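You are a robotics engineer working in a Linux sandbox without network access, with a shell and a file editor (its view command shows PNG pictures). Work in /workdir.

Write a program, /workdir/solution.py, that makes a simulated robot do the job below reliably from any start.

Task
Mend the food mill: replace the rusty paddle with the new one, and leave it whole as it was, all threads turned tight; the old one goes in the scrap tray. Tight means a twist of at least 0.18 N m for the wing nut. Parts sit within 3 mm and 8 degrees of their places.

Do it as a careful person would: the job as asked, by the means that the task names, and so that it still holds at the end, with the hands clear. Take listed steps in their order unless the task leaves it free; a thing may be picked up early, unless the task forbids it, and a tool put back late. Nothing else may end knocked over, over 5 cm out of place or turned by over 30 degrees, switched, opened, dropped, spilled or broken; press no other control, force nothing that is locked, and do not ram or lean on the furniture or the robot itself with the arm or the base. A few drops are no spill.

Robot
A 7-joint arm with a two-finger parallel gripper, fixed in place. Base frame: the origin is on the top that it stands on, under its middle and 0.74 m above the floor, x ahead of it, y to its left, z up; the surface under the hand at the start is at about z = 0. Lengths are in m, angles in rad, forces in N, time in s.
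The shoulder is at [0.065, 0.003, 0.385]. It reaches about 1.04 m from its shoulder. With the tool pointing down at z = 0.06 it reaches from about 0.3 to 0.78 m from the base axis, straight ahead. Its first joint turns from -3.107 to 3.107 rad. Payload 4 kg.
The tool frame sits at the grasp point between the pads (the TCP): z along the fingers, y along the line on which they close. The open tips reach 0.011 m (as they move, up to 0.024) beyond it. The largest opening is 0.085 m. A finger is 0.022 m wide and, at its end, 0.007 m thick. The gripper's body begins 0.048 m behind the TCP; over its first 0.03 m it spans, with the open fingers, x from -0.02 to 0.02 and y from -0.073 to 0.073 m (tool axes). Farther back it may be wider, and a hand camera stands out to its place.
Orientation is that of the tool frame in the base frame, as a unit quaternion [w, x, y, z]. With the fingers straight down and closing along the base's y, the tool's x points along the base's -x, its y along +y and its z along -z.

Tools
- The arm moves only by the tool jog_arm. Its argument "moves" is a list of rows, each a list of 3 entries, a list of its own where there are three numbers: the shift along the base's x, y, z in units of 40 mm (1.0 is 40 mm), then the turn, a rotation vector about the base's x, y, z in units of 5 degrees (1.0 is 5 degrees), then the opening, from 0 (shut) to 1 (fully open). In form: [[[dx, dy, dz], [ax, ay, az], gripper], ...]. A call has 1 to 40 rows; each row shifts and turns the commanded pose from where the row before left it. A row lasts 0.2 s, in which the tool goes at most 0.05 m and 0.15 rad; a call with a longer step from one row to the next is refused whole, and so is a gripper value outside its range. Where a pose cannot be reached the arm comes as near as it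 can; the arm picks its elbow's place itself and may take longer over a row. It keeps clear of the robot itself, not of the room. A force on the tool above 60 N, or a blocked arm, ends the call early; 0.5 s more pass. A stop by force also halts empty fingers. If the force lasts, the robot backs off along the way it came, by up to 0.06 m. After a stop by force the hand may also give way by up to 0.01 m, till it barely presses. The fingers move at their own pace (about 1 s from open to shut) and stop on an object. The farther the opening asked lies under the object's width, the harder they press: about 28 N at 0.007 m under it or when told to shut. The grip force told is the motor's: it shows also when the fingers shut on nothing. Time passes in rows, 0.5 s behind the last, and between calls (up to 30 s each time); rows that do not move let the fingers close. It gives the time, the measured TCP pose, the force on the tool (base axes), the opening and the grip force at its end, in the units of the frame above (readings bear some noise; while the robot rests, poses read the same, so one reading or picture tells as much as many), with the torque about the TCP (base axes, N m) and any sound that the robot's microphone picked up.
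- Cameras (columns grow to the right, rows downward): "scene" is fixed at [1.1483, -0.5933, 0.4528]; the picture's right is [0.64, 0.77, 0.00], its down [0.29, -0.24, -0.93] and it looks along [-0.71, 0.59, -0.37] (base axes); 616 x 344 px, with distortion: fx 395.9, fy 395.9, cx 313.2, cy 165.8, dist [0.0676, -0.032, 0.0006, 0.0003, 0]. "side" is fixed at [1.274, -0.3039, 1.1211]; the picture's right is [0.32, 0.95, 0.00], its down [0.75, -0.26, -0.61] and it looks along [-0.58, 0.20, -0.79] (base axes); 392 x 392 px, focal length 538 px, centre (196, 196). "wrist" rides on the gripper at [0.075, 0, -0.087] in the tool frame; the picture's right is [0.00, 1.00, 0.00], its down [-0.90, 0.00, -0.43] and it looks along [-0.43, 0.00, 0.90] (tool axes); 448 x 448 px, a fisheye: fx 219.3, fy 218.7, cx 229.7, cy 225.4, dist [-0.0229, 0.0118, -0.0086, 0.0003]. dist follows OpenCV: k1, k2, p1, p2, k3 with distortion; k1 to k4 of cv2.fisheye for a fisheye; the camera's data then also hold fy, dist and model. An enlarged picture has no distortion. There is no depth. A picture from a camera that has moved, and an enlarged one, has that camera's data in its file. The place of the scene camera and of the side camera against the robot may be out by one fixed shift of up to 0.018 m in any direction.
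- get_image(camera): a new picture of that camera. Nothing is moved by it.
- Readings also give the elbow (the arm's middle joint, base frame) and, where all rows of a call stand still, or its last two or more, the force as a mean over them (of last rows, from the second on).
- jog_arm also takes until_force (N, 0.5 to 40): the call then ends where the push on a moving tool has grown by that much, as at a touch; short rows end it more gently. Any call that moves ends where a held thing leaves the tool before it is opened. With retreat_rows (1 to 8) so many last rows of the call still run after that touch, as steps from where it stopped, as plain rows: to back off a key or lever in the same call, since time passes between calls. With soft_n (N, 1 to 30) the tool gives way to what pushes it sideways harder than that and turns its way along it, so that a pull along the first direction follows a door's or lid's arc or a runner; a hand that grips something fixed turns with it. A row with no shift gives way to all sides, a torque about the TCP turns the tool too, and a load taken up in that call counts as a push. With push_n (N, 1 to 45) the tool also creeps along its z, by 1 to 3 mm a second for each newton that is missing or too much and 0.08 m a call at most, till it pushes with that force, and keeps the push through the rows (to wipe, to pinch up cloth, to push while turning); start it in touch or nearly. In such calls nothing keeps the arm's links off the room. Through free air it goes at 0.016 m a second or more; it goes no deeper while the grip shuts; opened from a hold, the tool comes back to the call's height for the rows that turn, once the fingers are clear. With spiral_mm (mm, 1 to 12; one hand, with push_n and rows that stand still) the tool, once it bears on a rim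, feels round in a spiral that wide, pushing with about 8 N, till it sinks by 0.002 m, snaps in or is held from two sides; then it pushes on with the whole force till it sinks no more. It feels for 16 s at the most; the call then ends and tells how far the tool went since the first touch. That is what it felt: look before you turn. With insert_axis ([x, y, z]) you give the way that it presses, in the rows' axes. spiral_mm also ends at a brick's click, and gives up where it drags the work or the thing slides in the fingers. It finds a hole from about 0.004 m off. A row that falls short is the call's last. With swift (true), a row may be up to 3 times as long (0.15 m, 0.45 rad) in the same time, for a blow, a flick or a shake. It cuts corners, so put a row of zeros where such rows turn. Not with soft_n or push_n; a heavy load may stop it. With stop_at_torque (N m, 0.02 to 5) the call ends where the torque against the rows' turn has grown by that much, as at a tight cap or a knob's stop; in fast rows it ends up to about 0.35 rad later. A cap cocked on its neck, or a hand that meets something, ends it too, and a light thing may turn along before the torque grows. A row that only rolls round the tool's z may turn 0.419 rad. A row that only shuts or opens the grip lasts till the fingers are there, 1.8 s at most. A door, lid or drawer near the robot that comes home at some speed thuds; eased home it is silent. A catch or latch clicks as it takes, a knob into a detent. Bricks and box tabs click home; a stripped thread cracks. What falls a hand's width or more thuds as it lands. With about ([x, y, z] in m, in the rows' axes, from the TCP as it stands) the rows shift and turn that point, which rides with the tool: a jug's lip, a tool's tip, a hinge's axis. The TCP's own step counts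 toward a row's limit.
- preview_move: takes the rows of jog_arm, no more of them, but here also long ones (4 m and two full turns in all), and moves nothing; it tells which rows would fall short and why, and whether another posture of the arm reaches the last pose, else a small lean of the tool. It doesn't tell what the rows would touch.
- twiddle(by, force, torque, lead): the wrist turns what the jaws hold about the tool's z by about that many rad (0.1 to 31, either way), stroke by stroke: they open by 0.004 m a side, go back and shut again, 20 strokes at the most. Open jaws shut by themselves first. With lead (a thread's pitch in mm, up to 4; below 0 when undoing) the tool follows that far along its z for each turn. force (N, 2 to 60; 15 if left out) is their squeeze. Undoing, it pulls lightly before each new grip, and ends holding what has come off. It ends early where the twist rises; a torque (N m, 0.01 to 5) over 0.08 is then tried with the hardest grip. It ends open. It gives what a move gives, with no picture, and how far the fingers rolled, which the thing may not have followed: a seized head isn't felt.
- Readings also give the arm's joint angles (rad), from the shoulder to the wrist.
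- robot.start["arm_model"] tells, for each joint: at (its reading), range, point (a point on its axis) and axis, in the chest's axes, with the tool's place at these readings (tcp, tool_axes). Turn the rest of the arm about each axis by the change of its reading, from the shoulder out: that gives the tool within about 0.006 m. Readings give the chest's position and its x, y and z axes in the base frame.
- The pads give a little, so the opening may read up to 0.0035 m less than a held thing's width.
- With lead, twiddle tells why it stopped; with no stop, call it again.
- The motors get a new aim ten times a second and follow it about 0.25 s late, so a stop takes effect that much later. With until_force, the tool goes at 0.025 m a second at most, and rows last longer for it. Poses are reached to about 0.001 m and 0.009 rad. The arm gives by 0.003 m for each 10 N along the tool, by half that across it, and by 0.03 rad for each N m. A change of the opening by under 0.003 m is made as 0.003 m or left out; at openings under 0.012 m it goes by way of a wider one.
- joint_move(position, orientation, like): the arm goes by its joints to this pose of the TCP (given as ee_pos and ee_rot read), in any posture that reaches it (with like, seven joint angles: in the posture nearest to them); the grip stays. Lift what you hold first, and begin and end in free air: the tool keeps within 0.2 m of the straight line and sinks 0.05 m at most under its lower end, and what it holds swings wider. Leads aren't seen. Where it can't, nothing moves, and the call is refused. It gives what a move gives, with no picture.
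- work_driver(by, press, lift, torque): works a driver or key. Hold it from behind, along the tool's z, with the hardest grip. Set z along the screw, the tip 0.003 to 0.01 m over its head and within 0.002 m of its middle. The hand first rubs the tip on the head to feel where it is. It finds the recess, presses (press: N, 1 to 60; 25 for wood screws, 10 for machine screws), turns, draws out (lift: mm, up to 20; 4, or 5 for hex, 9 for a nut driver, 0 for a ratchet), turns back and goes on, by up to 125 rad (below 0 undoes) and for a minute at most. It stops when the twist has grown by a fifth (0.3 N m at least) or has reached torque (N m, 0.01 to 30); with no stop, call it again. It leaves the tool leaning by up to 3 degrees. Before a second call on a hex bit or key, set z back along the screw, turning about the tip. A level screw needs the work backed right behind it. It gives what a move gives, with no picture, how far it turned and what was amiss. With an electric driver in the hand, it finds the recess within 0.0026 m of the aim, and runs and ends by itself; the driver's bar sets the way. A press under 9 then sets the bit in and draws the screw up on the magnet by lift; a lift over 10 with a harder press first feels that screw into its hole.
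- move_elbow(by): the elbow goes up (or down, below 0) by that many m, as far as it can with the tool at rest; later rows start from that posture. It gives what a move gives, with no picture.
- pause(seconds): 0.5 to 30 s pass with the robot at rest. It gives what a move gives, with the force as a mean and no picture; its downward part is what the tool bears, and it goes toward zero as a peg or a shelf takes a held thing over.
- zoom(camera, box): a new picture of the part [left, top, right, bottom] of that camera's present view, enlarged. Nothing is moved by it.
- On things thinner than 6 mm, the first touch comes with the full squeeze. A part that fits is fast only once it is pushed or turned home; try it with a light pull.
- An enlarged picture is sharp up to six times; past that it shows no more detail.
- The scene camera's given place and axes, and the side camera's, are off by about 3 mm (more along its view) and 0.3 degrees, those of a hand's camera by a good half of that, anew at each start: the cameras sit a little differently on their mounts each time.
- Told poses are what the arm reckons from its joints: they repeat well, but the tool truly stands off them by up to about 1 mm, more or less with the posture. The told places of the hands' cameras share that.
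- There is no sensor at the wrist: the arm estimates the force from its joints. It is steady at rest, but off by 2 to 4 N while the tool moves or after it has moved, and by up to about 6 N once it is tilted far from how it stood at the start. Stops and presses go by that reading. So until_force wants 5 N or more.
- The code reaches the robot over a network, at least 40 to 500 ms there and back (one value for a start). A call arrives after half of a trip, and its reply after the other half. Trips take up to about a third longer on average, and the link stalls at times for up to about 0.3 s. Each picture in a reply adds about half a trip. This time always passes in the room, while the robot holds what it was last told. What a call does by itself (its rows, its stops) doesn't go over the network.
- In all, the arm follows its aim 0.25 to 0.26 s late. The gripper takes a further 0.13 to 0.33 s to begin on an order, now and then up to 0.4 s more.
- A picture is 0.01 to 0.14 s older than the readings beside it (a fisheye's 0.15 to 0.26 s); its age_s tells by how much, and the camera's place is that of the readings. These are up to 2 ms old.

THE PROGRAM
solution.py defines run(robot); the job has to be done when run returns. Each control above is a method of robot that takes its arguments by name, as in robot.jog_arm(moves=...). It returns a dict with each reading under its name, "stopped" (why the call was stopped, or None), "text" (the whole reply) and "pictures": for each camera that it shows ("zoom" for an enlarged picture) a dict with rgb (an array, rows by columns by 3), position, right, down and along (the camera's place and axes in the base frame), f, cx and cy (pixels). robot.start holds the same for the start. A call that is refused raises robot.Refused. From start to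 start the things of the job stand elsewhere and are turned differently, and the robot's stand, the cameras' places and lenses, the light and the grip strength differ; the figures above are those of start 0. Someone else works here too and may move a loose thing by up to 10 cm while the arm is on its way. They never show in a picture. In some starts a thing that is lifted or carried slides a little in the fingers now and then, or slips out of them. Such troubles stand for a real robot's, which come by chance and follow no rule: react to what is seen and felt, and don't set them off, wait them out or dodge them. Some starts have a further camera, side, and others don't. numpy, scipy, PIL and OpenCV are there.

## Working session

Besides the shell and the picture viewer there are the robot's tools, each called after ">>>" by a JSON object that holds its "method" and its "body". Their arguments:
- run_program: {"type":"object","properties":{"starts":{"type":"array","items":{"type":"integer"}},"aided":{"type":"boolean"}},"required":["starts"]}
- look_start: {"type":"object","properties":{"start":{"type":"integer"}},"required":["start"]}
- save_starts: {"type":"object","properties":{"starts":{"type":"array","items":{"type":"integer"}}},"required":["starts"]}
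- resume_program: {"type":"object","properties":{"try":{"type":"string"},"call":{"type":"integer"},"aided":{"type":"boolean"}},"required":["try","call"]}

Start 0 reads:
clock: 0.0
ee_pos: [0.4186, -0.0065, 0.4001]
ee_rot: [0.0, 0.002, 1.0, 0.0]
wrist_force: [0.0, 0.0, 0.0]
torque: [0.01, 0.01, 0.0]
finger_gap: 0.0853
gripper_force: 0.1
joint angles: [2.07, -0.702, 1.37, 1.758, 0.686, 1.555, 2.368]
elbow: [0.1972, -0.229, 0.7098]
chest position: [0.0, -0.0001, 0.3849]
chest axes: [[1.0, 0.0, 0.0], [0.0, 1.0, 0.0], [0.0, 0.0, 1.0]]
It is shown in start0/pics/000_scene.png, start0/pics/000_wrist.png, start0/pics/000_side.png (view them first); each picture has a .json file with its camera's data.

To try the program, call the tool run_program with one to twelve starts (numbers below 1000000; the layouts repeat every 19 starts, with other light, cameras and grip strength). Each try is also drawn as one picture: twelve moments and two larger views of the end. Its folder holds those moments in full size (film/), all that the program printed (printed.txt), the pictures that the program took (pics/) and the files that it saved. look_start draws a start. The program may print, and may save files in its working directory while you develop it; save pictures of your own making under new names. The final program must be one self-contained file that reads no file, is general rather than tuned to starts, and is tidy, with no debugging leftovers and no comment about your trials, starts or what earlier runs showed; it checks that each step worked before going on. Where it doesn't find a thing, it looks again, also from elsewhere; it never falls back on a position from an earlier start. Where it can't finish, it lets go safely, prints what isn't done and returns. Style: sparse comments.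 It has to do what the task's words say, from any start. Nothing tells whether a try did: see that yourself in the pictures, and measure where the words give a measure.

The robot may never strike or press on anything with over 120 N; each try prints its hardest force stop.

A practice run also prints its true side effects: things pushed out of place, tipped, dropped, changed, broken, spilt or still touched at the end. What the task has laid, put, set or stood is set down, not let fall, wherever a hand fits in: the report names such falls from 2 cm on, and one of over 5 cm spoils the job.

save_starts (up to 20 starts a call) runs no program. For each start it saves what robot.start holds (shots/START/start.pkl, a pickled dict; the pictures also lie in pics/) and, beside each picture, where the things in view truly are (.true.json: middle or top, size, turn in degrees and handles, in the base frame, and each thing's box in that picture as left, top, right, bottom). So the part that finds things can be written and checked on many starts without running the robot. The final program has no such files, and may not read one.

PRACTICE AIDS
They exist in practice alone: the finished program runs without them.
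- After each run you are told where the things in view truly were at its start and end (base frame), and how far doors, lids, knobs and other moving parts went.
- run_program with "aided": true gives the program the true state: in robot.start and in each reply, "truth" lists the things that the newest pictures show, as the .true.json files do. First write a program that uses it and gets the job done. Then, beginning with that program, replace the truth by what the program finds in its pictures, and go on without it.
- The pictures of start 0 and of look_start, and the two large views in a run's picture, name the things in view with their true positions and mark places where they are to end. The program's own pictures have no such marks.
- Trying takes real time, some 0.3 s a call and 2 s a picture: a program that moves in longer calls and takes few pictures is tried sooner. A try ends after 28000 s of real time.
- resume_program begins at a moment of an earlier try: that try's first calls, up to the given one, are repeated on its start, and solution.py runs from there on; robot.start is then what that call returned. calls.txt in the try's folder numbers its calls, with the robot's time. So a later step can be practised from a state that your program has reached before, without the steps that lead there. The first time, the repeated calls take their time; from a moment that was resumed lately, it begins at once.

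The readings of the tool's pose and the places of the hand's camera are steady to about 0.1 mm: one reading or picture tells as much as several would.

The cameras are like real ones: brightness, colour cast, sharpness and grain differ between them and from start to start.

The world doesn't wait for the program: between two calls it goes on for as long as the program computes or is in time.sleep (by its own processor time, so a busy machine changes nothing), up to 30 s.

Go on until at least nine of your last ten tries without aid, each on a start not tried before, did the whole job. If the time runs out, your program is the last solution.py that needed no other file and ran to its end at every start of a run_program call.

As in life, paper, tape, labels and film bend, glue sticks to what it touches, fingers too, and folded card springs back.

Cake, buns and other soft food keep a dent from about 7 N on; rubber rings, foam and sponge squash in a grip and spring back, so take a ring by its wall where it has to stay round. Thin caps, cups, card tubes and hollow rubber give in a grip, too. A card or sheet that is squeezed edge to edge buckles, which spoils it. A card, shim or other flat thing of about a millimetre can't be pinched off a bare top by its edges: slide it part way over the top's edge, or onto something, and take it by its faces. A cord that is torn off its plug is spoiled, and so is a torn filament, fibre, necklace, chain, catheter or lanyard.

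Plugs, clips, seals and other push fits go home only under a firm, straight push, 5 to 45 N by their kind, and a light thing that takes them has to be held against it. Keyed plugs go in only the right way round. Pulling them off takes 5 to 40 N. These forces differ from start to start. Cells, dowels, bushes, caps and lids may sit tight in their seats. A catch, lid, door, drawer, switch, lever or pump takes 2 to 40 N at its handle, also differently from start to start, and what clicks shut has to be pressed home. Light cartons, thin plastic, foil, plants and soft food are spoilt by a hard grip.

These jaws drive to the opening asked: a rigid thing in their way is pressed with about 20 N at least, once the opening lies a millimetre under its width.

```bash
cd /workdir; ls -laR . | head -50; cat start0/pics/*.json; nproc; free -g; python3 -c "import cv2, scipy, numpy; print(cv2.__version__, scipy.__version__, numpy.__version__)"; pip list 2>/dev/null
```

```text
.:
total 16
drwxr-xr-x  4 agent agent 4096 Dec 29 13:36 .
drwxr-xr-x 22 root  root  4096 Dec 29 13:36 ..
drwxr-xr-x  2 agent agent 4096 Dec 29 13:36 pics
drwxr-xr-x  3 agent agent 4096 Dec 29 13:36 start0

./pics:
total 8
drwxr-xr-x 2 agent agent 4096 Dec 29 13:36 .
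drwxr-xr-x 4 agent agent 4096 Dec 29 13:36 ..

./start0:
total 12
drwxr-xr-x 3 agent agent 4096 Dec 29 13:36 .
drwxr-xr-x 4 agent agent 4096 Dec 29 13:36 ..
drwxr-xr-x 2 agent agent 4096 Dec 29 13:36 pics

./start0/pics:
total 768
drwxr-xr-x 2 agent agent   4096 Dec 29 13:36 .
drwxr-xr-x 3 agent agent   4096 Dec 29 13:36 ..
-rw-r--r-- 1 agent agent    274 Jan  1  1970 000_scene.json
-rw-r--r-- 1 agent agent 297197 Jan  1  1970 000_scene.png
-rw-r--r-- 1 agent agent    197 Jan  1  1970 000_side.json
-rw-r--r-- 1 agent agent 216162 Jan  1  1970 000_side.png
-rw-r--r-- 1 agent agent    273 Jan  1  1970 000_wrist.json
-rw-r--r-- 1 agent agent 249126 Jan  1  1970 000_wrist.png
{"position": [1.1483, -0.5933, 0.4528], "right": [0.6395, 0.7688, 0.0], "down": [0.2873, -0.239, -0.9276], "along": [-0.7131, 0.5932, -0.3737], "f": 395.9, "cx": 313.2, "cy": 165.8, "fy": 395.9, "dist": [0.0676, -0.032, 0.0006, 0.0003, 0], "model": "radial", "age_s": 0.052}{"position": [1.274, -0.3039, 1.1211], "right": [0.3249, 0.9457, 0.0], "down": [0.7505, -0.2578, -0.6085], "along": [-0.5755, 0.1977, -0.7935], "f": 538.5, "cx": 196.0, "cy": 196.0, "age_s": 0.086}{"position": [0.343, -0.0061, 0.4868], "right": [0.0031, 1.0, 0.0011], "down": [0.9031, -0.0032, 0.4294], "along": [0.4294, -0.0003, -0.9031], "f": 219.3, "cx": 229.7, "cy": 225.4, "fy": 218.7, "dist": [-0.0229, 0.0118, -0.0086, 0.0003], "model": "fisheye", "age_s": 0.212}2
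               total        used        free      shared  buff/cache   available
Mem:               3           0           3           0           0           3
Swap:              0           0           0
4.12.0 1.16.1 2.3.5
```

View /workdir/start0/pics/000_scene.png

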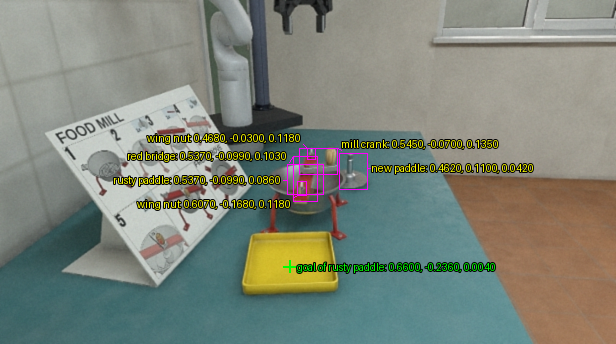

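View /workdir/start0/pics/000_wrist.png

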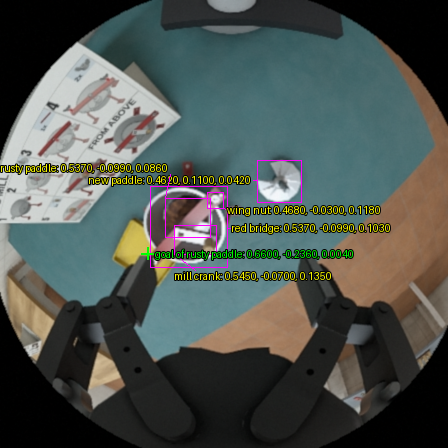

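View /workdir/start0/pics/000_side.png

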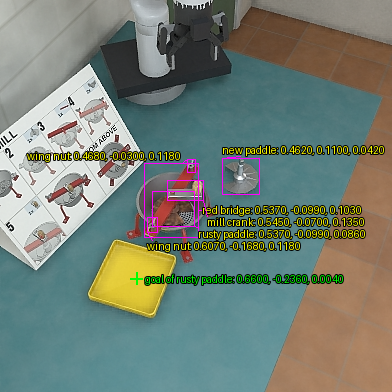

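>>> {"method": "save_starts", "body": {"starts": [0,1,2,3,4,5,6,7,8,9,10,11,12,13,14,15,16,17,18]}}

```text
shots/0: start.pkl, pics/000_scene.true.json, pics/000_wrist.true.json, pics/000_side.true.json
shots/1: start.pkl, pics/000_scene.true.json, pics/000_wrist.true.json, pics/000_side.true.json
shots/2: start.pkl, pics/000_scene.true.json, pics/000_wrist.true.json, pics/000_side.true.json
shots/3: start.pkl, pics/000_scene.true.json, pics/000_wrist.true.json, pics/000_side.true.json
shots/4: start.pkl, pics/000_scene.true.json, pics/000_wrist.true.json, pics/000_side.true.json
shots/5: start.pkl, pics/000_scene.true.json, pics/000_wrist.true.json, pics/000_side.true.json
shots/6: start.pkl, pics/000_scene.true.json, pics/000_wrist.true.json, pics/000_side.true.json
shots/7: start.pkl, pics/000_scene.true.json, pics/000_wrist.true.json, pics/000_side.true.json
shots/8: start.pkl, pics/000_scene.true.json, pics/000_wrist.true.json, pics/000_side.true.json
shots/9: start.pkl, pics/000_scene.true.json, pics/000_wrist.true.json, pics/000_side.true.json
shots/10: start.pkl, pics/000_scene.true.json, pics/000_wrist.true.json, pics/000_side.true.json
shots/11: start.pkl, pics/000_scene.true.json, pics/000_wrist.true.json, pics/000_side.true.json
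shots/12: start.pkl, pics/000_scene.true.json, pics/000_wrist.true.json, pics/000_side.true.json
shots/13: start.pkl, pics/000_scene.true.json, pics/000_wrist.true.json, pics/000_side.true.json
shots/14: start.pkl, pics/000_scene.true.json, pics/000_wrist.true.json, pics/000_side.true.json
shots/15: start.pkl, pics/000_scene.true.json, pics/000_wrist.true.json, pics/000_side.true.json
shots/16: start.pkl, pics/000_scene.true.json, pics/000_wrist.true.json, pics/000_side.true.json
shots/17: start.pkl, pics/000_scene.true.json, pics/000_wrist.true.json, pics/000_side.true.json
shots/18: start.pkl, pics/000_scene.true.json, pics/000_wrist.true.json, pics/000_side.true.json
```

```bash
cd /workdir; cat shots/0/pics/000_scene.true.json; echo; python3 -c "
import pickle
s=pickle.load(open('shots/0/start.pkl','rb'))
for k,v in s.items():
    if k=='pictures':
        for c,p in v.items(): print(c,{a:(b.shape if a=='rgb' else b) for a,b in p.items()})
    else: print(k,v)
"; ls shots/0/pics
```

```text
{"time_s": 0.0, "things": [{"name": "new paddle", "centre": [0.462, 0.11, 0.042], "size": [0.102, 0.102, 0.084], "yaw": -90.0, "tilt": 0, "foot_top_z": [0.0, 0.084], "box": [339, 153, 367, 189]}, {"name": "red bridge", "centre": [0.537, -0.099, 0.103], "size": [0.224, 0.028, 0.01], "yaw": 135.0, "tilt": 0, "foot_top_z": [0.098, 0.108], "box": [293, 156, 317, 201]}, {"name": "mill crank", "centre": [0.545, -0.07, 0.135], "size": [0.081, 0.024, 0.048], "yaw": 75.0, "tilt": 4, "foot_top_z": [0.108, 0.161], "box": [299, 148, 337, 174]}, {"name": "wing nut", "centre": [0.607, -0.168, 0.118], "size": [0.036, 0.018, 0.02], "yaw": 135.0, "tilt": 0, "foot_top_z": [0.108, 0.128], "box": [297, 181, 306, 195]}, {"name": "wing nut", "centre": [0.468, -0.03, 0.118], "size": [0.036, 0.018, 0.02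], "yaw": 135.0, "tilt": 0, "foot_top_z": [0.108, 0.128], "box": [307, 148, 315, 159]}, {"name": "rusty paddle", "centre": [0.537, -0.099, 0.086], "size": [0.102, 0.102, 0.084], "yaw": 75.0, "tilt": 0, "foot_top_z": [0.044, 0.128], "box": [287, 164, 323, 194]}, {"name": "scrap", "top": [0.66, -0.236, 0.004], "size": [0.154, 0.154], "yaw": -37.0}]}
stopped None
text clock: 0.0
ee_pos: [0.4186, -0.0065, 0.4001]
ee_rot: [0.0, 0.002, 1.0, 0.0]
wrist_force: [0.0, 0.0, 0.0]
torque: [0.01, 0.01, 0.0]
finger_gap: 0.0853
gripper_force: 0.1
joint angles: [2.07, -0.702, 1.37, 1.758, 0.686, 1.555, 2.368]
elbow: [0.1972, -0.229, 0.7098]
chest position: [0.0, -0.0001, 0.3849]
chest axes: [[1.0, 0.0, 0.0], [0.0, 1.0, 0.0], [0.0, 0.0, 1.0]]
clock 0.0
ee_pos [0.4186, -0.0065, 0.4001]
ee_rot [0.0, 0.002, 1.0, 0.0]
wrist_force [0.0, 0.0, 0.0]
torque [0.01, 0.01, 0.0]
finger_gap 0.0853
gripper_force 0.1
joint angles [2.07, -0.702, 1.37, 1.758, 0.686, 1.555, 2.368]
elbow [0.1972, -0.229, 0.7098]
chest position [0.0, -0.0001, 0.3849]
chest axes [[1.0, 0.0, 0.0], [0.0, 1.0, 0.0], [0.0, 0.0, 1.0]]
scene {'position': array([ 1.1483, -0.5933,  0.4528]), 'right': array([0.6395, 0.7688, 0.    ]), 'down': array([ 0.2873, -0.239 , -0.9276]), 'along': array([-0.7131,  0.5932, -0.3737]), 'f': 395.9, 'cx': 313.2, 'cy': 165.8, 'fy': 395.9, 'dist': array([ 0.0676, -0.032 ,  0.0006,  0.0003,  0.    ]), 'model': 'radial', 'age_s': 0.052, 'rgb': (344, 616, 3)}
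wrist {'position': array([ 0.343 , -0.0061,  0.4868]), 'right': array([0.0031, 1.    , 0.0011]), 'down': array([ 0.9031, -0.0032,  0.4294]), 'along': array([ 4.294e-01, -3.000e-04, -9.031e-01]), 'f': 219.3, 'cx': 229.7, 'cy': 225.4, 'fy': 218.7, 'dist': array([-0.0229,  0.0118, -0.0086,  0.0003]), 'model': 'fisheye', 'age_s': 0.212, 'rgb': (448, 448, 3)}
side {'position': array([ 1.274 , -0.3039,  1.1211]), 'right': array([0.3249, 0.9457, 0.    ]), 'down': array([ 0.7505, -0.2578, -0.6085]), 'along': array([-0.5755,  0.1977, -0.7935]), 'f': 538.5, 'cx': 196.0, 'cy': 196.0, 'age_s': 0.086, 'rgb': (392, 392, 3)}
arm_model {'at': [2.06909, -0.70162, 1.37026, 1.7572, 0.68504, 1.55526, 2.36806], 'range': [[-3.05433, 3.05433], [-2.19911, 2.19911], [-3.05433, 3.05433], [0.03491, 2.53073], [-3.05433, 3.05433], [-2.04204, 2.04204], [-3.05433, 3.05433]], 'point': [[0.06, 0.0, -0.1283], [0.0647, 0.0026, 0.0], [0.1352, -0.1137, 0.1607], [0.1967, -0.2294, 0.3254], [0.3428, -0.0806, 0.3263], [0.4187, -0.0067, 0.3247], [0.4186, -0.0065, 0.1572]], 'axis': [[0.0, 0.0, 1.0], [-0.8784, -0.478, 0.0], [-0.3085, 0.567, -0.7638], [-0.5327, 0.5622, 0.6326], [-0.7172, -0.6967, 0.0151], [-0.6967, 0.7173, -0.0001], [-0.0004, -0.0002, 1.0]], 'slides': [False, False, False, False, False, False, False], 'tcp': [0.4187, -0.0065, 0.0152], 'tool_axes': [[-1.0, 0.0028, -0.0004], [0.0028, 1.0, 0.0002], [0.0004, 0.0002, -1.0]]}
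000_scene.json
000_scene.png
000_scene.true.json
000_side.json
000_side.png
000_side.true.json
000_wrist.json
000_wrist.png
000_wrist.true.json
```

```bash
cd /workdir; python3 -c "
import pickle,json
for i in range(19):
    s=pickle.load(open(f'shots/{i}/start.pkl','rb'))
    print(i,s['ee_pos'],s['ee_rot'],list(s['pictures']), s['pictures']['scene']['position'], s['pictures']['scene']['rgb'].shape, s['pictures']['wrist']['rgb'].shape,s['pictures']['wrist']['f'])
    t=json.load(open(f'shots/{i}/pics/000_scene.true.json'))
    for o in (t if isinstance(t,list) else t.get('things',t)): print('   ',{k:v for k,v in o.items() if k!='box'} if isinstance(o,dict) else o)
"
```

```text
0 [0.4186, -0.0065, 0.4001] [0.0, 0.002, 1.0, 0.0] ['scene', 'wrist', 'side'] [ 1.1483 -0.5933  0.4528] (344, 616, 3) (448, 448, 3) 219.3
    {'name': 'new paddle', 'centre': [0.462, 0.11, 0.042], 'size': [0.102, 0.102, 0.084], 'yaw': -90.0, 'tilt': 0, 'foot_top_z': [0.0, 0.084]}
    {'name': 'red bridge', 'centre': [0.537, -0.099, 0.103], 'size': [0.224, 0.028, 0.01], 'yaw': 135.0, 'tilt': 0, 'foot_top_z': [0.098, 0.108]}
    {'name': 'mill crank', 'centre': [0.545, -0.07, 0.135], 'size': [0.081, 0.024, 0.048], 'yaw': 75.0, 'tilt': 4, 'foot_top_z': [0.108, 0.161]}
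    {'name': 'wing nut', 'centre': [0.607, -0.168, 0.118], 'size': [0.036, 0.018, 0.02], 'yaw': 135.0, 'tilt': 0, 'foot_top_z': [0.108, 0.128]}
    {'name': 'wing nut', 'centre': [0.468, -0.03, 0.118], 'size': [0.036, 0.018, 0.02], 'yaw': 135.0, 'tilt': 0, 'foot_top_z': [0.108, 0.128]}
    {'name': 'rusty paddle', 'centre': [0.537, -0.099, 0.086], 'size': [0.102, 0.102, 0.084], 'yaw': 75.0, 'tilt': 0, 'foot_top_z': [0.044, 0.128]}
    {'name': 'scrap', 'top': [0.66, -0.236, 0.004], 'size': [0.154, 0.154], 'yaw': -37.0}
1 [0.3236, -0.3266, 0.3733] [0.0, 0.0, 1.0, 0.0] ['scene', 'wrist', 'side'] [0.3455 0.5991 0.426 ] (344, 616, 3) (448, 448, 3) 219.3
    {'name': 'new paddle', 'centre': [0.38, -0.017, 0.042], 'size': [0.102, 0.102, 0.084], 'yaw': 162.0, 'tilt': 0, 'foot_top_z': [0.0, 0.084]}
    {'name': 'red bridge', 'centre': [0.573, -0.205, 0.103], 'size': [0.224, 0.028, 0.01], 'yaw': 135.0, 'tilt': 0, 'foot_top_z': [0.098, 0.108]}
    {'name': 'mill crank', 'centre': [0.58, -0.176, 0.135], 'size': [0.081, 0.024, 0.048], 'yaw': 75.0, 'tilt': 4, 'foot_top_z': [0.108, 0.161]}
    {'name': 'wing nut', 'centre': [0.642, -0.274, 0.118], 'size': [0.036, 0.018, 0.02], 'yaw': 135.0, 'tilt': 0, 'foot_top_z': [0.108, 0.128]}
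    {'name': 'wing nut', 'centre': [0.503, -0.136, 0.118], 'size': [0.036, 0.018, 0.02], 'yaw': 135.0, 'tilt': 0, 'foot_top_z': [0.108, 0.128]}
    {'name': 'rusty paddle', 'centre': [0.573, -0.205, 0.086], 'size': [0.102, 0.102, 0.084], 'yaw': 75.0, 'tilt': 0, 'foot_top_z': [0.044, 0.128]}
    {'name': 'scrap', 'top': [0.682, -0.331, 0.004], 'size': [0.154, 0.154], 'yaw': -31.0}
    {'name': 'leaflet', 'centre': [0.371, -0.502, 0.133], 'size': [0.42, 0.193, 0.265], 'yaw': 132.0, 'tilt': 0, 'foot_top_z': [0.0, 0.265]}
2 [0.4756, 0.335, 0.3225] [0.0, 0.0, 1.0, 0.0] ['scene', 'wrist', 'side'] [ 1.3199 -0.3108  0.5242] (344, 616, 3) (448, 448, 3) 219.3
    {'name': 'new paddle', 'centre': [0.385, 0.113, 0.042], 'size': [0.102, 0.102, 0.084], 'yaw': 160.0, 'tilt': 0, 'foot_top_z': [0.0, 0.084]}
    {'name': 'red bridge', 'centre': [0.573, -0.064, 0.103], 'size': [0.224, 0.028, 0.01], 'yaw': 135.0, 'tilt': 0, 'foot_top_z': [0.098, 0.108]}
    {'name': 'mill crank', 'centre': [0.58, -0.035, 0.135], 'size': [0.081, 0.024, 0.048], 'yaw': 75.0, 'tilt': 4, 'foot_top_z': [0.108, 0.161]}
    {'name': 'wing nut', 'centre': [0.642, -0.133, 0.118], 'size': [0.036, 0.018, 0.02], 'yaw': 135.0, 'tilt': 0, 'foot_top_z': [0.108, 0.128]}
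    {'name': 'wing nut', 'centre': [0.503, 0.006, 0.118], 'size': [0.036, 0.018, 0.02], 'yaw': 135.0, 'tilt': 0, 'foot_top_z': [0.108, 0.128]}
    {'name': 'rusty paddle', 'centre': [0.573, -0.064, 0.086], 'size': [0.102, 0.102, 0.084], 'yaw': 75.0, 'tilt': 0, 'foot_top_z': [0.044, 0.128]}
    {'name': 'scrap', 'top': [0.757, -0.247, 0.004], 'size': [0.154, 0.154], 'yaw': 135.0}
3 [0.4273, 0.1004, 0.4129] [0.0, 0.001, 1.0, 0.0] ['scene', 'wrist', 'side'] [0.2834 0.654  0.5007] (344, 616, 3) (448, 448, 3) 219.3
    {'name': 'new paddle', 'centre': [0.395, 0.128, 0.042], 'size': [0.102, 0.102, 0.084], 'yaw': 20.0, 'tilt': 0, 'foot_top_z': [0.0, 0.084]}
    {'name': 'red bridge', 'centre': [0.502, -0.134, 0.103], 'size': [0.224, 0.028, 0.01], 'yaw': 135.0, 'tilt': 0, 'foot_top_z': [0.098, 0.108]}
    {'name': 'mill crank', 'centre': [0.51, -0.106, 0.135], 'size': [0.081, 0.024, 0.048], 'yaw': 75.0, 'tilt': 4, 'foot_top_z': [0.108, 0.161]}
    {'name': 'wing nut', 'centre': [0.571, -0.204, 0.118], 'size': [0.036, 0.018, 0.02], 'yaw': 135.0, 'tilt': 0, 'foot_top_z': [0.108, 0.128]}
    {'name': 'wing nut', 'centre': [0.433, -0.065, 0.118], 'size': [0.036, 0.018, 0.02], 'yaw': 135.0, 'tilt': 0, 'foot_top_z': [0.108, 0.128]}
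    {'name': 'rusty paddle', 'centre': [0.502, -0.134, 0.086], 'size': [0.102, 0.102, 0.084], 'yaw': 75.0, 'tilt': 0, 'foot_top_z': [0.044, 0.128]}
    {'name': 'scrap', 'top': [0.648, -0.26, 0.004], 'size': [0.154, 0.154], 'yaw': -154.0}
4 [0.4508, 0.1479, 0.342] [0.001, 0.0, 1.0, 0.0] ['scene', 'wrist', 'side'] [ 0.6317 -0.6286  0.5084] (344, 616, 3) (448, 448, 3) 219.3
    {'name': 'new paddle', 'centre': [0.647, 0.329, 0.042], 'size': [0.102, 0.102, 0.084], 'yaw': 51.0, 'tilt': 0, 'foot_top_z': [0.0, 0.084]}
    {'name': 'red bridge', 'centre': [0.537, 0.099, 0.103], 'size': [0.224, 0.028, 0.01], 'yaw': 45.0, 'tilt': 0, 'foot_top_z': [0.098, 0.108]}
    {'name': 'mill crank', 'centre': [0.566, 0.091, 0.135], 'size': [0.081, 0.024, 0.048], 'yaw': -15.0, 'tilt': 4, 'foot_top_z': [0.108, 0.161]}
    {'name': 'wing nut', 'centre': [0.468, 0.03, 0.118], 'size': [0.036, 0.018, 0.02], 'yaw': 45.0, 'tilt': 0, 'foot_top_z': [0.108, 0.128]}
    {'name': 'wing nut', 'centre': [0.607, 0.168, 0.118], 'size': [0.036, 0.018, 0.02], 'yaw': 45.0, 'tilt': 0, 'foot_top_z': [0.108, 0.128]}
    {'name': 'rusty paddle', 'centre': [0.537, 0.099, 0.086], 'size': [0.102, 0.102, 0.084], 'yaw': -15.0, 'tilt': 0, 'foot_top_z': [0.044, 0.128]}
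    {'name': 'scrap', 'top': [0.409, -0.024, 0.004], 'size': [0.154, 0.154], 'yaw': 75.0}
    {'name': 'leaflet', 'centre': [0.305, 0.345, 0.133], 'size': [0.42, 0.193, 0.265], 'yaw': 64.0, 'tilt': 0, 'foot_top_z': [0.0, 0.265]}
    {'name': 'scrap tray', 'centre': [0.409, -0.024, 0.011], 'size': [0.16, 0.16, 0.022], 'yaw': 75.0, 'tilt': 0, 'foot_top_z': [0.0, 0.022]}
5 [0.4181, -0.3131, 0.3945] [0.0, 0.0, 1.0, -0.001] ['scene', 'wrist', 'side'] [0.2136 0.5109 0.4836] (344, 616, 3) (448, 448, 3) 219.3
    {'name': 'new paddle', 'centre': [0.54, 0.064, 0.042], 'size': [0.102, 0.102, 0.084], 'yaw': -70.0, 'tilt': 0, 'foot_top_z': [0.0, 0.084]}
    {'name': 'red bridge', 'centre': [0.573, -0.134, 0.103], 'size': [0.224, 0.028, 0.01], 'yaw': 135.0, 'tilt': 0, 'foot_top_z': [0.098, 0.108]}
    {'name': 'mill crank', 'centre': [0.58, -0.106, 0.135], 'size': [0.081, 0.024, 0.048], 'yaw': 75.0, 'tilt': 4, 'foot_top_z': [0.108, 0.161]}
    {'name': 'wing nut', 'centre': [0.642, -0.204, 0.118], 'size': [0.036, 0.018, 0.02], 'yaw': 135.0, 'tilt': 0, 'foot_top_z': [0.108, 0.128]}
    {'name': 'wing nut', 'centre': [0.503, -0.065, 0.118], 'size': [0.036, 0.018, 0.02], 'yaw': 135.0, 'tilt': 0, 'foot_top_z': [0.108, 0.128]}
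    {'name': 'rusty paddle', 'centre': [0.573, -0.134, 0.086], 'size': [0.102, 0.102, 0.084], 'yaw': 75.0, 'tilt': 0, 'foot_top_z': [0.044, 0.128]}
    {'name': 'scrap', 'top': [0.757, -0.318, 0.004], 'size': [0.154, 0.154], 'yaw': 135.0}
    {'name': 'leaflet', 'centre': [0.357, -0.376, 0.133], 'size': [0.42, 0.193, 0.265], 'yaw': 137.0, 'tilt': 0, 'foot_top_z': [0.0, 0.265]}
6 [0.51, 0.188, 0.3225] [0.0, -0.001, 1.0, 0.0] ['scene', 'wrist', 'side'] [ 1.4128 -0.6288  0.3966] (344, 616, 3) (448, 448, 3) 219.3
    {'name': 'new paddle', 'centre': [0.638, 0.012, 0.042], 'size': [0.102, 0.102, 0.084], 'yaw': -129.0, 'tilt': 0, 'foot_top_z': [0.0, 0.084]}
    {'name': 'red bridge', 'centre': [0.643, -0.205, 0.103], 'size': [0.224, 0.028, 0.01], 'yaw': 135.0, 'tilt': 0, 'foot_top_z': [0.098, 0.108]}
    {'name': 'mill crank', 'centre': [0.651, -0.176, 0.135], 'size': [0.081, 0.024, 0.048], 'yaw': 75.0, 'tilt': 4, 'foot_top_z': [0.108, 0.161]}
    {'name': 'wing nut', 'centre': [0.713, -0.274, 0.118], 'size': [0.036, 0.018, 0.02], 'yaw': 135.0, 'tilt': 0, 'foot_top_z': [0.108, 0.128]}
    {'name': 'wing nut', 'centre': [0.574, -0.136, 0.118], 'size': [0.036, 0.018, 0.02], 'yaw': 135.0, 'tilt': 0, 'foot_top_z': [0.108, 0.128]}
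    {'name': 'rusty paddle', 'centre': [0.643, -0.205, 0.086], 'size': [0.102, 0.102, 0.084], 'yaw': 75.0, 'tilt': 0, 'foot_top_z': [0.044, 0.128]}
    {'name': 'scrap', 'top': [0.782, -0.332, 0.004], 'size': [0.154, 0.154], 'yaw': 149.0}
7 [0.4354, -0.326, 0.3388] [0.001, 0.0, 1.0, 0.0] ['scene', 'wrist', 'side'] [ 1.8674 -0.0288  0.4583] (344, 616, 3) (448, 448, 3) 219.3
    {'name': 'new paddle', 'centre': [0.548, 0.09, 0.042], 'size': [0.102, 0.102, 0.084], 'yaw': 6.0, 'tilt': 0, 'foot_top_z': [0.0, 0.084]}
    {'name': 'red bridge', 'centre': [0.573, -0.205, 0.103], 'size': [0.224, 0.028, 0.01], 'yaw': 135.0, 'tilt': 0, 'foot_top_z': [0.098, 0.108]}
    {'name': 'mill crank', 'centre': [0.58, -0.176, 0.135], 'size': [0.081, 0.024, 0.048], 'yaw': 75.0, 'tilt': 4, 'foot_top_z': [0.108, 0.161]}
    {'name': 'wing nut', 'centre': [0.642, -0.274, 0.118], 'size': [0.036, 0.018, 0.02], 'yaw': 135.0, 'tilt': 0, 'foot_top_z': [0.108, 0.128]}
    {'name': 'wing nut', 'centre': [0.503, -0.136, 0.118], 'size': [0.036, 0.018, 0.02], 'yaw': 135.0, 'tilt': 0, 'foot_top_z': [0.108, 0.128]}
    {'name': 'rusty paddle', 'centre': [0.573, -0.205, 0.086], 'size': [0.102, 0.102, 0.084], 'yaw': 75.0, 'tilt': 0, 'foot_top_z': [0.044, 0.128]}
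    {'name': 'scrap', 'top': [0.757, -0.389, 0.004], 'size': [0.154, 0.154], 'yaw': 135.0}
    {'name': 'leaflet', 'centre': [0.391, -0.443, 0.133], 'size': [0.42, 0.193, 0.265], 'yaw': 153.0, 'tilt': 0, 'foot_top_z': [0.0, 0.265]}
8 [0.1991, -0.4547, 0.3137] [0.0, 0.0, 1.0, -0.001] ['scene', 'wrist', 'side'] [-0.0736  0.7691  0.5694] (344, 616, 3) (448, 448, 3) 219.3
    {'name': 'new paddle', 'centre': [0.542, -0.02, 0.042], 'size': [0.102, 0.102, 0.084], 'yaw': 68.0, 'tilt': 0, 'foot_top_z': [0.0, 0.084]}
    {'name': 'red bridge', 'centre': [0.502, -0.205, 0.103], 'size': [0.224, 0.028, 0.01], 'yaw': 135.0, 'tilt': 0, 'foot_top_z': [0.098, 0.108]}
    {'name': 'mill crank', 'centre': [0.51, -0.176, 0.135], 'size': [0.081, 0.024, 0.048], 'yaw': 75.0, 'tilt': 4, 'foot_top_z': [0.108, 0.161]}
    {'name': 'wing nut', 'centre': [0.571, -0.274, 0.118], 'size': [0.036, 0.018, 0.02], 'yaw': 135.0, 'tilt': 0, 'foot_top_z': [0.108, 0.128]}
    {'name': 'wing nut', 'centre': [0.433, -0.136, 0.118], 'size': [0.036, 0.018, 0.02], 'yaw': 135.0, 'tilt': 0, 'foot_top_z': [0.108, 0.128]}
    {'name': 'rusty paddle', 'centre': [0.502, -0.205, 0.086], 'size': [0.102, 0.102, 0.084], 'yaw': 75.0, 'tilt': 0, 'foot_top_z': [0.044, 0.128]}
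    {'name': 'scrap', 'top': [0.686, -0.389, 0.004], 'size': [0.154, 0.154], 'yaw': 135.0}
    {'name': 'leaflet', 'centre': [0.287, -0.378, 0.133], 'size': [0.42, 0.193, 0.265], 'yaw': 153.0, 'tilt': 0, 'foot_top_z': [0.0, 0.265]}
9 [0.4366, 0.1457, 0.3742] [0.0, 0.001, 1.0, 0.001] ['scene', 'wrist', 'side'] [ 1.3557 -0.0188  0.5196] (344, 616, 3) (448, 448, 3) 219.3
    {'name': 'new paddle', 'centre': [0.455, 0.083, 0.042], 'size': [0.102, 0.102, 0.084], 'yaw': -153.0, 'tilt': 0, 'foot_top_z': [0.0, 0.084]}
    {'name': 'red bridge', 'centre': [0.537, -0.099, 0.103], 'size': [0.224, 0.028, 0.01], 'yaw': 135.0, 'tilt': 0, 'foot_top_z': [0.098, 0.108]}
    {'name': 'mill crank', 'centre': [0.545, -0.07, 0.135], 'size': [0.081, 0.024, 0.048], 'yaw': 75.0, 'tilt': 4, 'foot_top_z': [0.108, 0.161]}
    {'name': 'wing nut', 'centre': [0.607, -0.168, 0.118], 'size': [0.036, 0.018, 0.02], 'yaw': 135.0, 'tilt': 0, 'foot_top_z': [0.108, 0.128]}
    {'name': 'wing nut', 'centre': [0.468, -0.03, 0.118], 'size': [0.036, 0.018, 0.02], 'yaw': 135.0, 'tilt': 0, 'foot_top_z': [0.108, 0.128]}
    {'name': 'rusty paddle', 'centre': [0.537, -0.099, 0.086], 'size': [0.102, 0.102, 0.084], 'yaw': 75.0, 'tilt': 0, 'foot_top_z': [0.044, 0.128]}
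    {'name': 'scrap', 'top': [0.721, -0.283, 0.004], 'size': [0.154, 0.154], 'yaw': 135.0}
10 [0.4689, 0.247, 0.367] [-0.001, 0.0, 1.0, -0.001] ['scene', 'wrist', 'side'] [ 0.0329 -0.2497  0.3804] (344, 616, 3) (448, 448, 3) 219.3
    {'name': 'new paddle', 'centre': [0.662, 0.485, 0.042], 'size': [0.102, 0.102, 0.084], 'yaw': 48.0, 'tilt': 0, 'foot_top_z': [0.0, 0.084]}
    {'name': 'red bridge', 'centre': [0.467, 0.382, 0.103], 'size': [0.224, 0.028, 0.01], 'yaw': 45.0, 'tilt': 0, 'foot_top_z': [0.098, 0.108]}
    {'name': 'mill crank', 'centre': [0.495, 0.374, 0.135], 'size': [0.081, 0.024, 0.048], 'yaw': -15.0, 'tilt': 4, 'foot_top_z': [0.108, 0.161]}
    {'name': 'wing nut', 'centre': [0.397, 0.312, 0.118], 'size': [0.036, 0.018, 0.02], 'yaw': 45.0, 'tilt': 0, 'foot_top_z': [0.108, 0.128]}
    {'name': 'wing nut', 'centre': [0.536, 0.451, 0.118], 'size': [0.036, 0.018, 0.02], 'yaw': 45.0, 'tilt': 0, 'foot_top_z': [0.108, 0.128]}
    {'name': 'rusty paddle', 'centre': [0.467, 0.382, 0.086], 'size': [0.102, 0.102, 0.084], 'yaw': -15.0, 'tilt': 0, 'foot_top_z': [0.044, 0.128]}
    {'name': 'scrap', 'top': [0.375, 0.228, 0.004], 'size': [0.154, 0.154], 'yaw': 125.0}
    {'name': 'scrap tray', 'centre': [0.375, 0.228, 0.011], 'size': [0.16, 0.16, 0.022], 'yaw': 125.0, 'tilt': 0, 'foot_top_z': [0.0, 0.022]}
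11 [-0.0736, -0.4537, 0.3268] [0.0, -0.001, 1.0, 0.0] ['scene', 'wrist', 'side'] [0.7084 0.4438 0.659 ] (344, 616, 3) (448, 448, 3) 219.3
    {'name': 'new paddle', 'centre': [0.248, -0.282, 0.042], 'size': [0.102, 0.102, 0.084], 'yaw': 180.0, 'tilt': 0, 'foot_top_z': [0.0, 0.084]}
    {'name': 'red bridge', 'centre': [0.21, -0.45, 0.103], 'size': [0.224, 0.028, 0.01], 'yaw': 90.0, 'tilt': 0, 'foot_top_z': [0.098, 0.108]}
    {'name': 'mill crank', 'centre': [0.236, -0.435, 0.135], 'size': [0.081, 0.024, 0.048], 'yaw': 30.0, 'tilt': 4, 'foot_top_z': [0.108, 0.161]}
    {'name': 'wing nut', 'centre': [0.21, -0.548, 0.118], 'size': [0.036, 0.018, 0.02], 'yaw': 90.0, 'tilt': 0, 'foot_top_z': [0.108, 0.128]}
    {'name': 'wing nut', 'centre': [0.21, -0.352, 0.118], 'size': [0.036, 0.018, 0.02], 'yaw': 90.0, 'tilt': 0, 'foot_top_z': [0.108, 0.128]}
    {'name': 'rusty paddle', 'centre': [0.21, -0.45, 0.086], 'size': [0.102, 0.102, 0.084], 'yaw': 30.0, 'tilt': 0, 'foot_top_z': [0.044, 0.128]}
    {'name': 'scrap', 'top': [0.238, -0.619, 0.004], 'size': [0.154, 0.154], 'yaw': 128.0}
    {'name': 'leaflet', 'centre': [-0.061, -0.448, 0.133], 'size': [0.42, 0.193, 0.265], 'yaw': 92.0, 'tilt': 0, 'foot_top_z': [0.0, 0.265]}
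12 [0.5117, 0.0327, 0.3595] [0.001, 0.001, 1.0, 0.0] ['scene', 'wrist', 'side'] [1.2429 0.6637 0.46  ] (344, 616, 3) (448, 448, 3) 219.3
    {'name': 'new paddle', 'centre': [0.284, 0.264, 0.042], 'size': [0.102, 0.102, 0.084], 'yaw': 103.0, 'tilt': 0, 'foot_top_z': [0.0, 0.084]}
    {'name': 'red bridge', 'centre': [0.6, 0.26, 0.103], 'size': [0.224, 0.028, 0.01], 'yaw': 180.0, 'tilt': 0, 'foot_top_z': [0.098, 0.108]}
    {'name': 'mill crank', 'centre': [0.585, 0.285, 0.135], 'size': [0.081, 0.024, 0.048], 'yaw': 120.0, 'tilt': 4, 'foot_top_z': [0.108, 0.161]}
    {'name': 'wing nut', 'centre': [0.698, 0.26, 0.118], 'size': [0.036, 0.018, 0.02], 'yaw': 180.0, 'tilt': 0, 'foot_top_z': [0.108, 0.128]}
    {'name': 'wing nut', 'centre': [0.502, 0.26, 0.118], 'size': [0.036, 0.018, 0.02], 'yaw': 180.0, 'tilt': 0, 'foot_top_z': [0.108, 0.128]}
    {'name': 'rusty paddle', 'centre': [0.6, 0.26, 0.086], 'size': [0.102, 0.102, 0.084], 'yaw': 120.0, 'tilt': 0, 'foot_top_z': [0.044, 0.128]}
    {'name': 'scrap', 'top': [0.78, 0.214, 0.004], 'size': [0.154, 0.154], 'yaw': -133.0}
    {'name': 'leaflet', 'centre': [0.643, -0.044, 0.133], 'size': [0.42, 0.193, 0.265], 'yaw': 172.0, 'tilt': 0, 'foot_top_z': [0.0, 0.265]}
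13 [-0.0463, 0.4571, 0.3428] [0.0, 0.0, 1.0, 0.0] ['scene', 'wrist', 'side'] [0.5687 1.2928 0.3926] (344, 616, 3) (448, 448, 3) 219.3
    {'name': 'new paddle', 'centre': [0.038, 0.823, 0.042], 'size': [0.102, 0.102, 0.084], 'yaw': 167.0, 'tilt': 0, 'foot_top_z': [0.0, 0.084]}
    {'name': 'red bridge', 'centre': [0.16, 0.6, 0.103], 'size': [0.224, 0.028, 0.01], 'yaw': 90.0, 'tilt': 0, 'foot_top_z': [0.098, 0.108]}
    {'name': 'mill crank', 'centre': [0.185, 0.615, 0.135], 'size': [0.081, 0.024, 0.048], 'yaw': 30.0, 'tilt': 4, 'foot_top_z': [0.108, 0.161]}
    {'name': 'wing nut', 'centre': [0.16, 0.502, 0.118], 'size': [0.036, 0.018, 0.02], 'yaw': 90.0, 'tilt': 0, 'foot_top_z': [0.108, 0.128]}
    {'name': 'wing nut', 'centre': [0.16, 0.698, 0.118], 'size': [0.036, 0.018, 0.02], 'yaw': 90.0, 'tilt': 0, 'foot_top_z': [0.108, 0.128]}
    {'name': 'rusty paddle', 'centre': [0.16, 0.6, 0.086], 'size': [0.102, 0.102, 0.084], 'yaw': 30.0, 'tilt': 0, 'foot_top_z': [0.044, 0.128]}
    {'name': 'scrap', 'top': [0.195, 0.41, 0.004], 'size': [0.154, 0.154], 'yaw': -133.0}
    {'name': 'leaflet', 'centre': [-0.129, 0.49, 0.133], 'size': [0.42, 0.193, 0.265], 'yaw': 102.0, 'tilt': 0, 'foot_top_z': [0.0, 0.265]}
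    {'name': 'scrap tray', 'centre': [0.195, 0.41, 0.011], 'size': [0.16, 0.16, 0.022], 'yaw': -133.0, 'tilt': 0, 'foot_top_z': [0.0, 0.022]}
14 [0.5362, 0.0853, 0.309] [0.0, 0.0, 1.0, 0.0] ['scene', 'wrist', 'side'] [ 1.1258 -0.5895  0.5651] (344, 616, 3) (448, 448, 3) 219.3
    {'name': 'new paddle', 'centre': [0.403, 0.159, 0.042], 'size': [0.102, 0.102, 0.084], 'yaw': -35.0, 'tilt': 0, 'foot_top_z': [0.0, 0.084]}
    {'name': 'red bridge', 'centre': [0.537, -0.099, 0.103], 'size': [0.224, 0.028, 0.01], 'yaw': 135.0, 'tilt': 0, 'foot_top_z': [0.098, 0.108]}
    {'name': 'mill crank', 'centre': [0.545, -0.07, 0.135], 'size': [0.081, 0.024, 0.048], 'yaw': 75.0, 'tilt': 4, 'foot_top_z': [0.108, 0.161]}
    {'name': 'wing nut', 'centre': [0.607, -0.168, 0.118], 'size': [0.036, 0.018, 0.02], 'yaw': 135.0, 'tilt': 0, 'foot_top_z': [0.108, 0.128]}
    {'name': 'wing nut', 'centre': [0.468, -0.03, 0.118], 'size': [0.036, 0.018, 0.02], 'yaw': 135.0, 'tilt': 0, 'foot_top_z': [0.108, 0.128]}
    {'name': 'rusty paddle', 'centre': [0.537, -0.099, 0.086], 'size': [0.102, 0.102, 0.084], 'yaw': 75.0, 'tilt': 0, 'foot_top_z': [0.044, 0.128]}
    {'name': 'scrap', 'top': [0.636, -0.194, 0.004], 'size': [0.154, 0.154], 'yaw': -180.0}
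    {'name': 'scrap tray', 'centre': [0.636, -0.194, 0.011], 'size': [0.16, 0.16, 0.022], 'yaw': -180.0, 'tilt': 0, 'foot_top_z': [0.0, 0.022]}
15 [0.4359, -0.3248, 0.3954] [0.0, -0.001, 1.0, 0.0] ['scene', 'wrist', 'side'] [0.2222 0.6495 0.3509] (344, 616, 3) (448, 448, 3) 219.3
    {'name': 'new paddle', 'centre': [0.476, 0.134, 0.042], 'size': [0.102, 0.102, 0.084], 'yaw': 127.0, 'tilt': 0, 'foot_top_z': [0.0, 0.084]}
    {'name': 'red bridge', 'centre': [0.537, -0.099, 0.103], 'size': [0.224, 0.028, 0.01], 'yaw': 135.0, 'tilt': 0, 'foot_top_z': [0.098, 0.108]}
    {'name': 'mill crank', 'centre': [0.545, -0.07, 0.135], 'size': [0.081, 0.024, 0.048], 'yaw': 75.0, 'tilt': 4, 'foot_top_z': [0.108, 0.161]}
    {'name': 'wing nut', 'centre': [0.607, -0.168, 0.118], 'size': [0.036, 0.018, 0.02], 'yaw': 135.0, 'tilt': 0, 'foot_top_z': [0.108, 0.128]}
    {'name': 'wing nut', 'centre': [0.468, -0.03, 0.118], 'size': [0.036, 0.018, 0.02], 'yaw': 135.0, 'tilt': 0, 'foot_top_z': [0.108, 0.128]}
    {'name': 'rusty paddle', 'centre': [0.537, -0.099, 0.086], 'size': [0.102, 0.102, 0.084], 'yaw': 75.0, 'tilt': 0, 'foot_top_z': [0.044, 0.128]}
    {'name': 'scrap', 'top': [0.682, -0.217, 0.004], 'size': [0.154, 0.154], 'yaw': -58.0}
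    {'name': 'leaflet', 'centre': [0.358, -0.23, 0.133], 'size': [0.42, 0.193, 0.265], 'yaw': 137.0, 'tilt': 0, 'foot_top_z': [0.0, 0.265]}
16 [0.07, 0.4545, 0.3714] [0.0, 0.0, 1.0, 0.0] ['scene', 'wrist', 'side'] [1.2597 0.6093 0.5087] (344, 616, 3) (448, 448, 3) 219.3
    {'name': 'new paddle', 'centre': [0.325, 0.528, 0.042], 'size': [0.102, 0.102, 0.084], 'yaw': -24.0, 'tilt': 0, 'foot_top_z': [0.0, 0.084]}
    {'name': 'red bridge', 'centre': [0.45, 0.31, 0.103], 'size': [0.224, 0.028, 0.01], 'yaw': 180.0, 'tilt': 0, 'foot_top_z': [0.098, 0.108]}
    {'name': 'mill crank', 'centre': [0.435, 0.336, 0.135], 'size': [0.081, 0.024, 0.048], 'yaw': 120.0, 'tilt': 4, 'foot_top_z': [0.108, 0.161]}
    {'name': 'wing nut', 'centre': [0.548, 0.31, 0.118], 'size': [0.036, 0.018, 0.02], 'yaw': 180.0, 'tilt': 0, 'foot_top_z': [0.108, 0.128]}
    {'name': 'wing nut', 'centre': [0.352, 0.31, 0.118], 'size': [0.036, 0.018, 0.02], 'yaw': 180.0, 'tilt': 0, 'foot_top_z': [0.108, 0.128]}
    {'name': 'rusty paddle', 'centre': [0.45, 0.31, 0.086], 'size': [0.102, 0.102, 0.084], 'yaw': 120.0, 'tilt': 0, 'foot_top_z': [0.044, 0.128]}
    {'name': 'scrap', 'top': [0.71, 0.31, 0.004], 'size': [0.154, 0.154], 'yaw': 180.0}
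17 [0.4597, -0.0019, 0.4106] [0.0, 0.0, 1.0, 0.0] ['scene', 'wrist', 'side'] [ 1.6952 -0.0782  0.6897] (344, 616, 3) (448, 448, 3) 219.3
    {'name': 'new paddle', 'centre': [0.416, 0.049, 0.042], 'size': [0.102, 0.102, 0.084], 'yaw': -151.0, 'tilt': 0, 'foot_top_z': [0.0, 0.084]}
    {'name': 'red bridge', 'centre': [0.537, -0.24, 0.103], 'size': [0.224, 0.028, 0.01], 'yaw': 135.0, 'tilt': 0, 'foot_top_z': [0.098, 0.108]}
    {'name': 'mill crank', 'centre': [0.545, -0.212, 0.135], 'size': [0.081, 0.024, 0.048], 'yaw': 75.0, 'tilt': 4, 'foot_top_z': [0.108, 0.161]}
    {'name': 'wing nut', 'centre': [0.607, -0.31, 0.118], 'size': [0.036, 0.018, 0.02], 'yaw': 135.0, 'tilt': 0, 'foot_top_z': [0.108, 0.128]}
    {'name': 'wing nut', 'centre': [0.468, -0.171, 0.118], 'size': [0.036, 0.018, 0.02], 'yaw': 135.0, 'tilt': 0, 'foot_top_z': [0.108, 0.128]}
    {'name': 'rusty paddle', 'centre': [0.537, -0.24, 0.086], 'size': [0.102, 0.102, 0.084], 'yaw': 75.0, 'tilt': 0, 'foot_top_z': [0.044, 0.128]}
    {'name': 'scrap', 'top': [0.721, -0.424, 0.004], 'size': [0.154, 0.154], 'yaw': 135.0}
18 [0.1226, 0.4428, 0.365] [0.0, 0.0, 1.0, -0.001] ['scene', 'wrist', 'side'] [ 0.4381 -0.2366  0.5376] (344, 616, 3) (448, 448, 3) 219.3
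    {'name': 'new paddle', 'centre': [0.502, 0.641, 0.042], 'size': [0.102, 0.102, 0.084], 'yaw': 47.0, 'tilt': 0, 'foot_top_z': [0.0, 0.084]}
    {'name': 'red bridge', 'centre': [0.325, 0.523, 0.103], 'size': [0.224, 0.028, 0.01], 'yaw': 45.0, 'tilt': 0, 'foot_top_z': [0.098, 0.108]}
    {'name': 'mill crank', 'centre': [0.354, 0.516, 0.135], 'size': [0.081, 0.024, 0.048], 'yaw': -15.0, 'tilt': 4, 'foot_top_z': [0.108, 0.161]}
    {'name': 'wing nut', 'centre': [0.256, 0.454, 0.118], 'size': [0.036, 0.018, 0.02], 'yaw': 45.0, 'tilt': 0, 'foot_top_z': [0.108, 0.128]}
    {'name': 'wing nut', 'centre': [0.395, 0.592, 0.118], 'size': [0.036, 0.018, 0.02], 'yaw': 45.0, 'tilt': 0, 'foot_top_z': [0.108, 0.128]}
    {'name': 'rusty paddle', 'centre': [0.325, 0.523, 0.086], 'size': [0.102, 0.102, 0.084], 'yaw': -15.0, 'tilt': 0, 'foot_top_z': [0.044, 0.128]}
    {'name': 'scrap', 'top': [0.186, 0.406, 0.004], 'size': [0.154, 0.154], 'yaw': 111.0}
    {'name': 'scrap tray', 'centre': [0.186, 0.406, 0.011], 'size': [0.16, 0.16, 0.022], 'yaw': 111.0, 'tilt': 0, 'foot_top_z': [0.0, 0.022]}
    {'name': 'leaflet', 'centre': [0.119, 0.769, 0.133], 'size': [0.42, 0.193, 0.265], 'yaw': 58.0, 'tilt': 0, 'foot_top_z': [0.0, 0.265]}
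```

```bash
cd /workdir; mkdir -p tmp; python3 -c "
import pickle,json,numpy as np
from PIL import Image
for cam,(w,h),n in [('wrist',(448,448),4),('scene',(616,344),3),('side',(392,392),5)]:
    rows=(19+n-1)//n
    im=Image.new('RGB',(w*n,h*rows))
    for i in range(19):
        s=pickle.load(open(f'shots/{i}/start.pkl','rb'))
        im.paste(Image.fromarray(s['pictures'][cam]['rgb']),((i%n)*w,(i//n)*h))
    im.save(f'tmp/all_{cam}.png')
"
```

```text
(no output)
```

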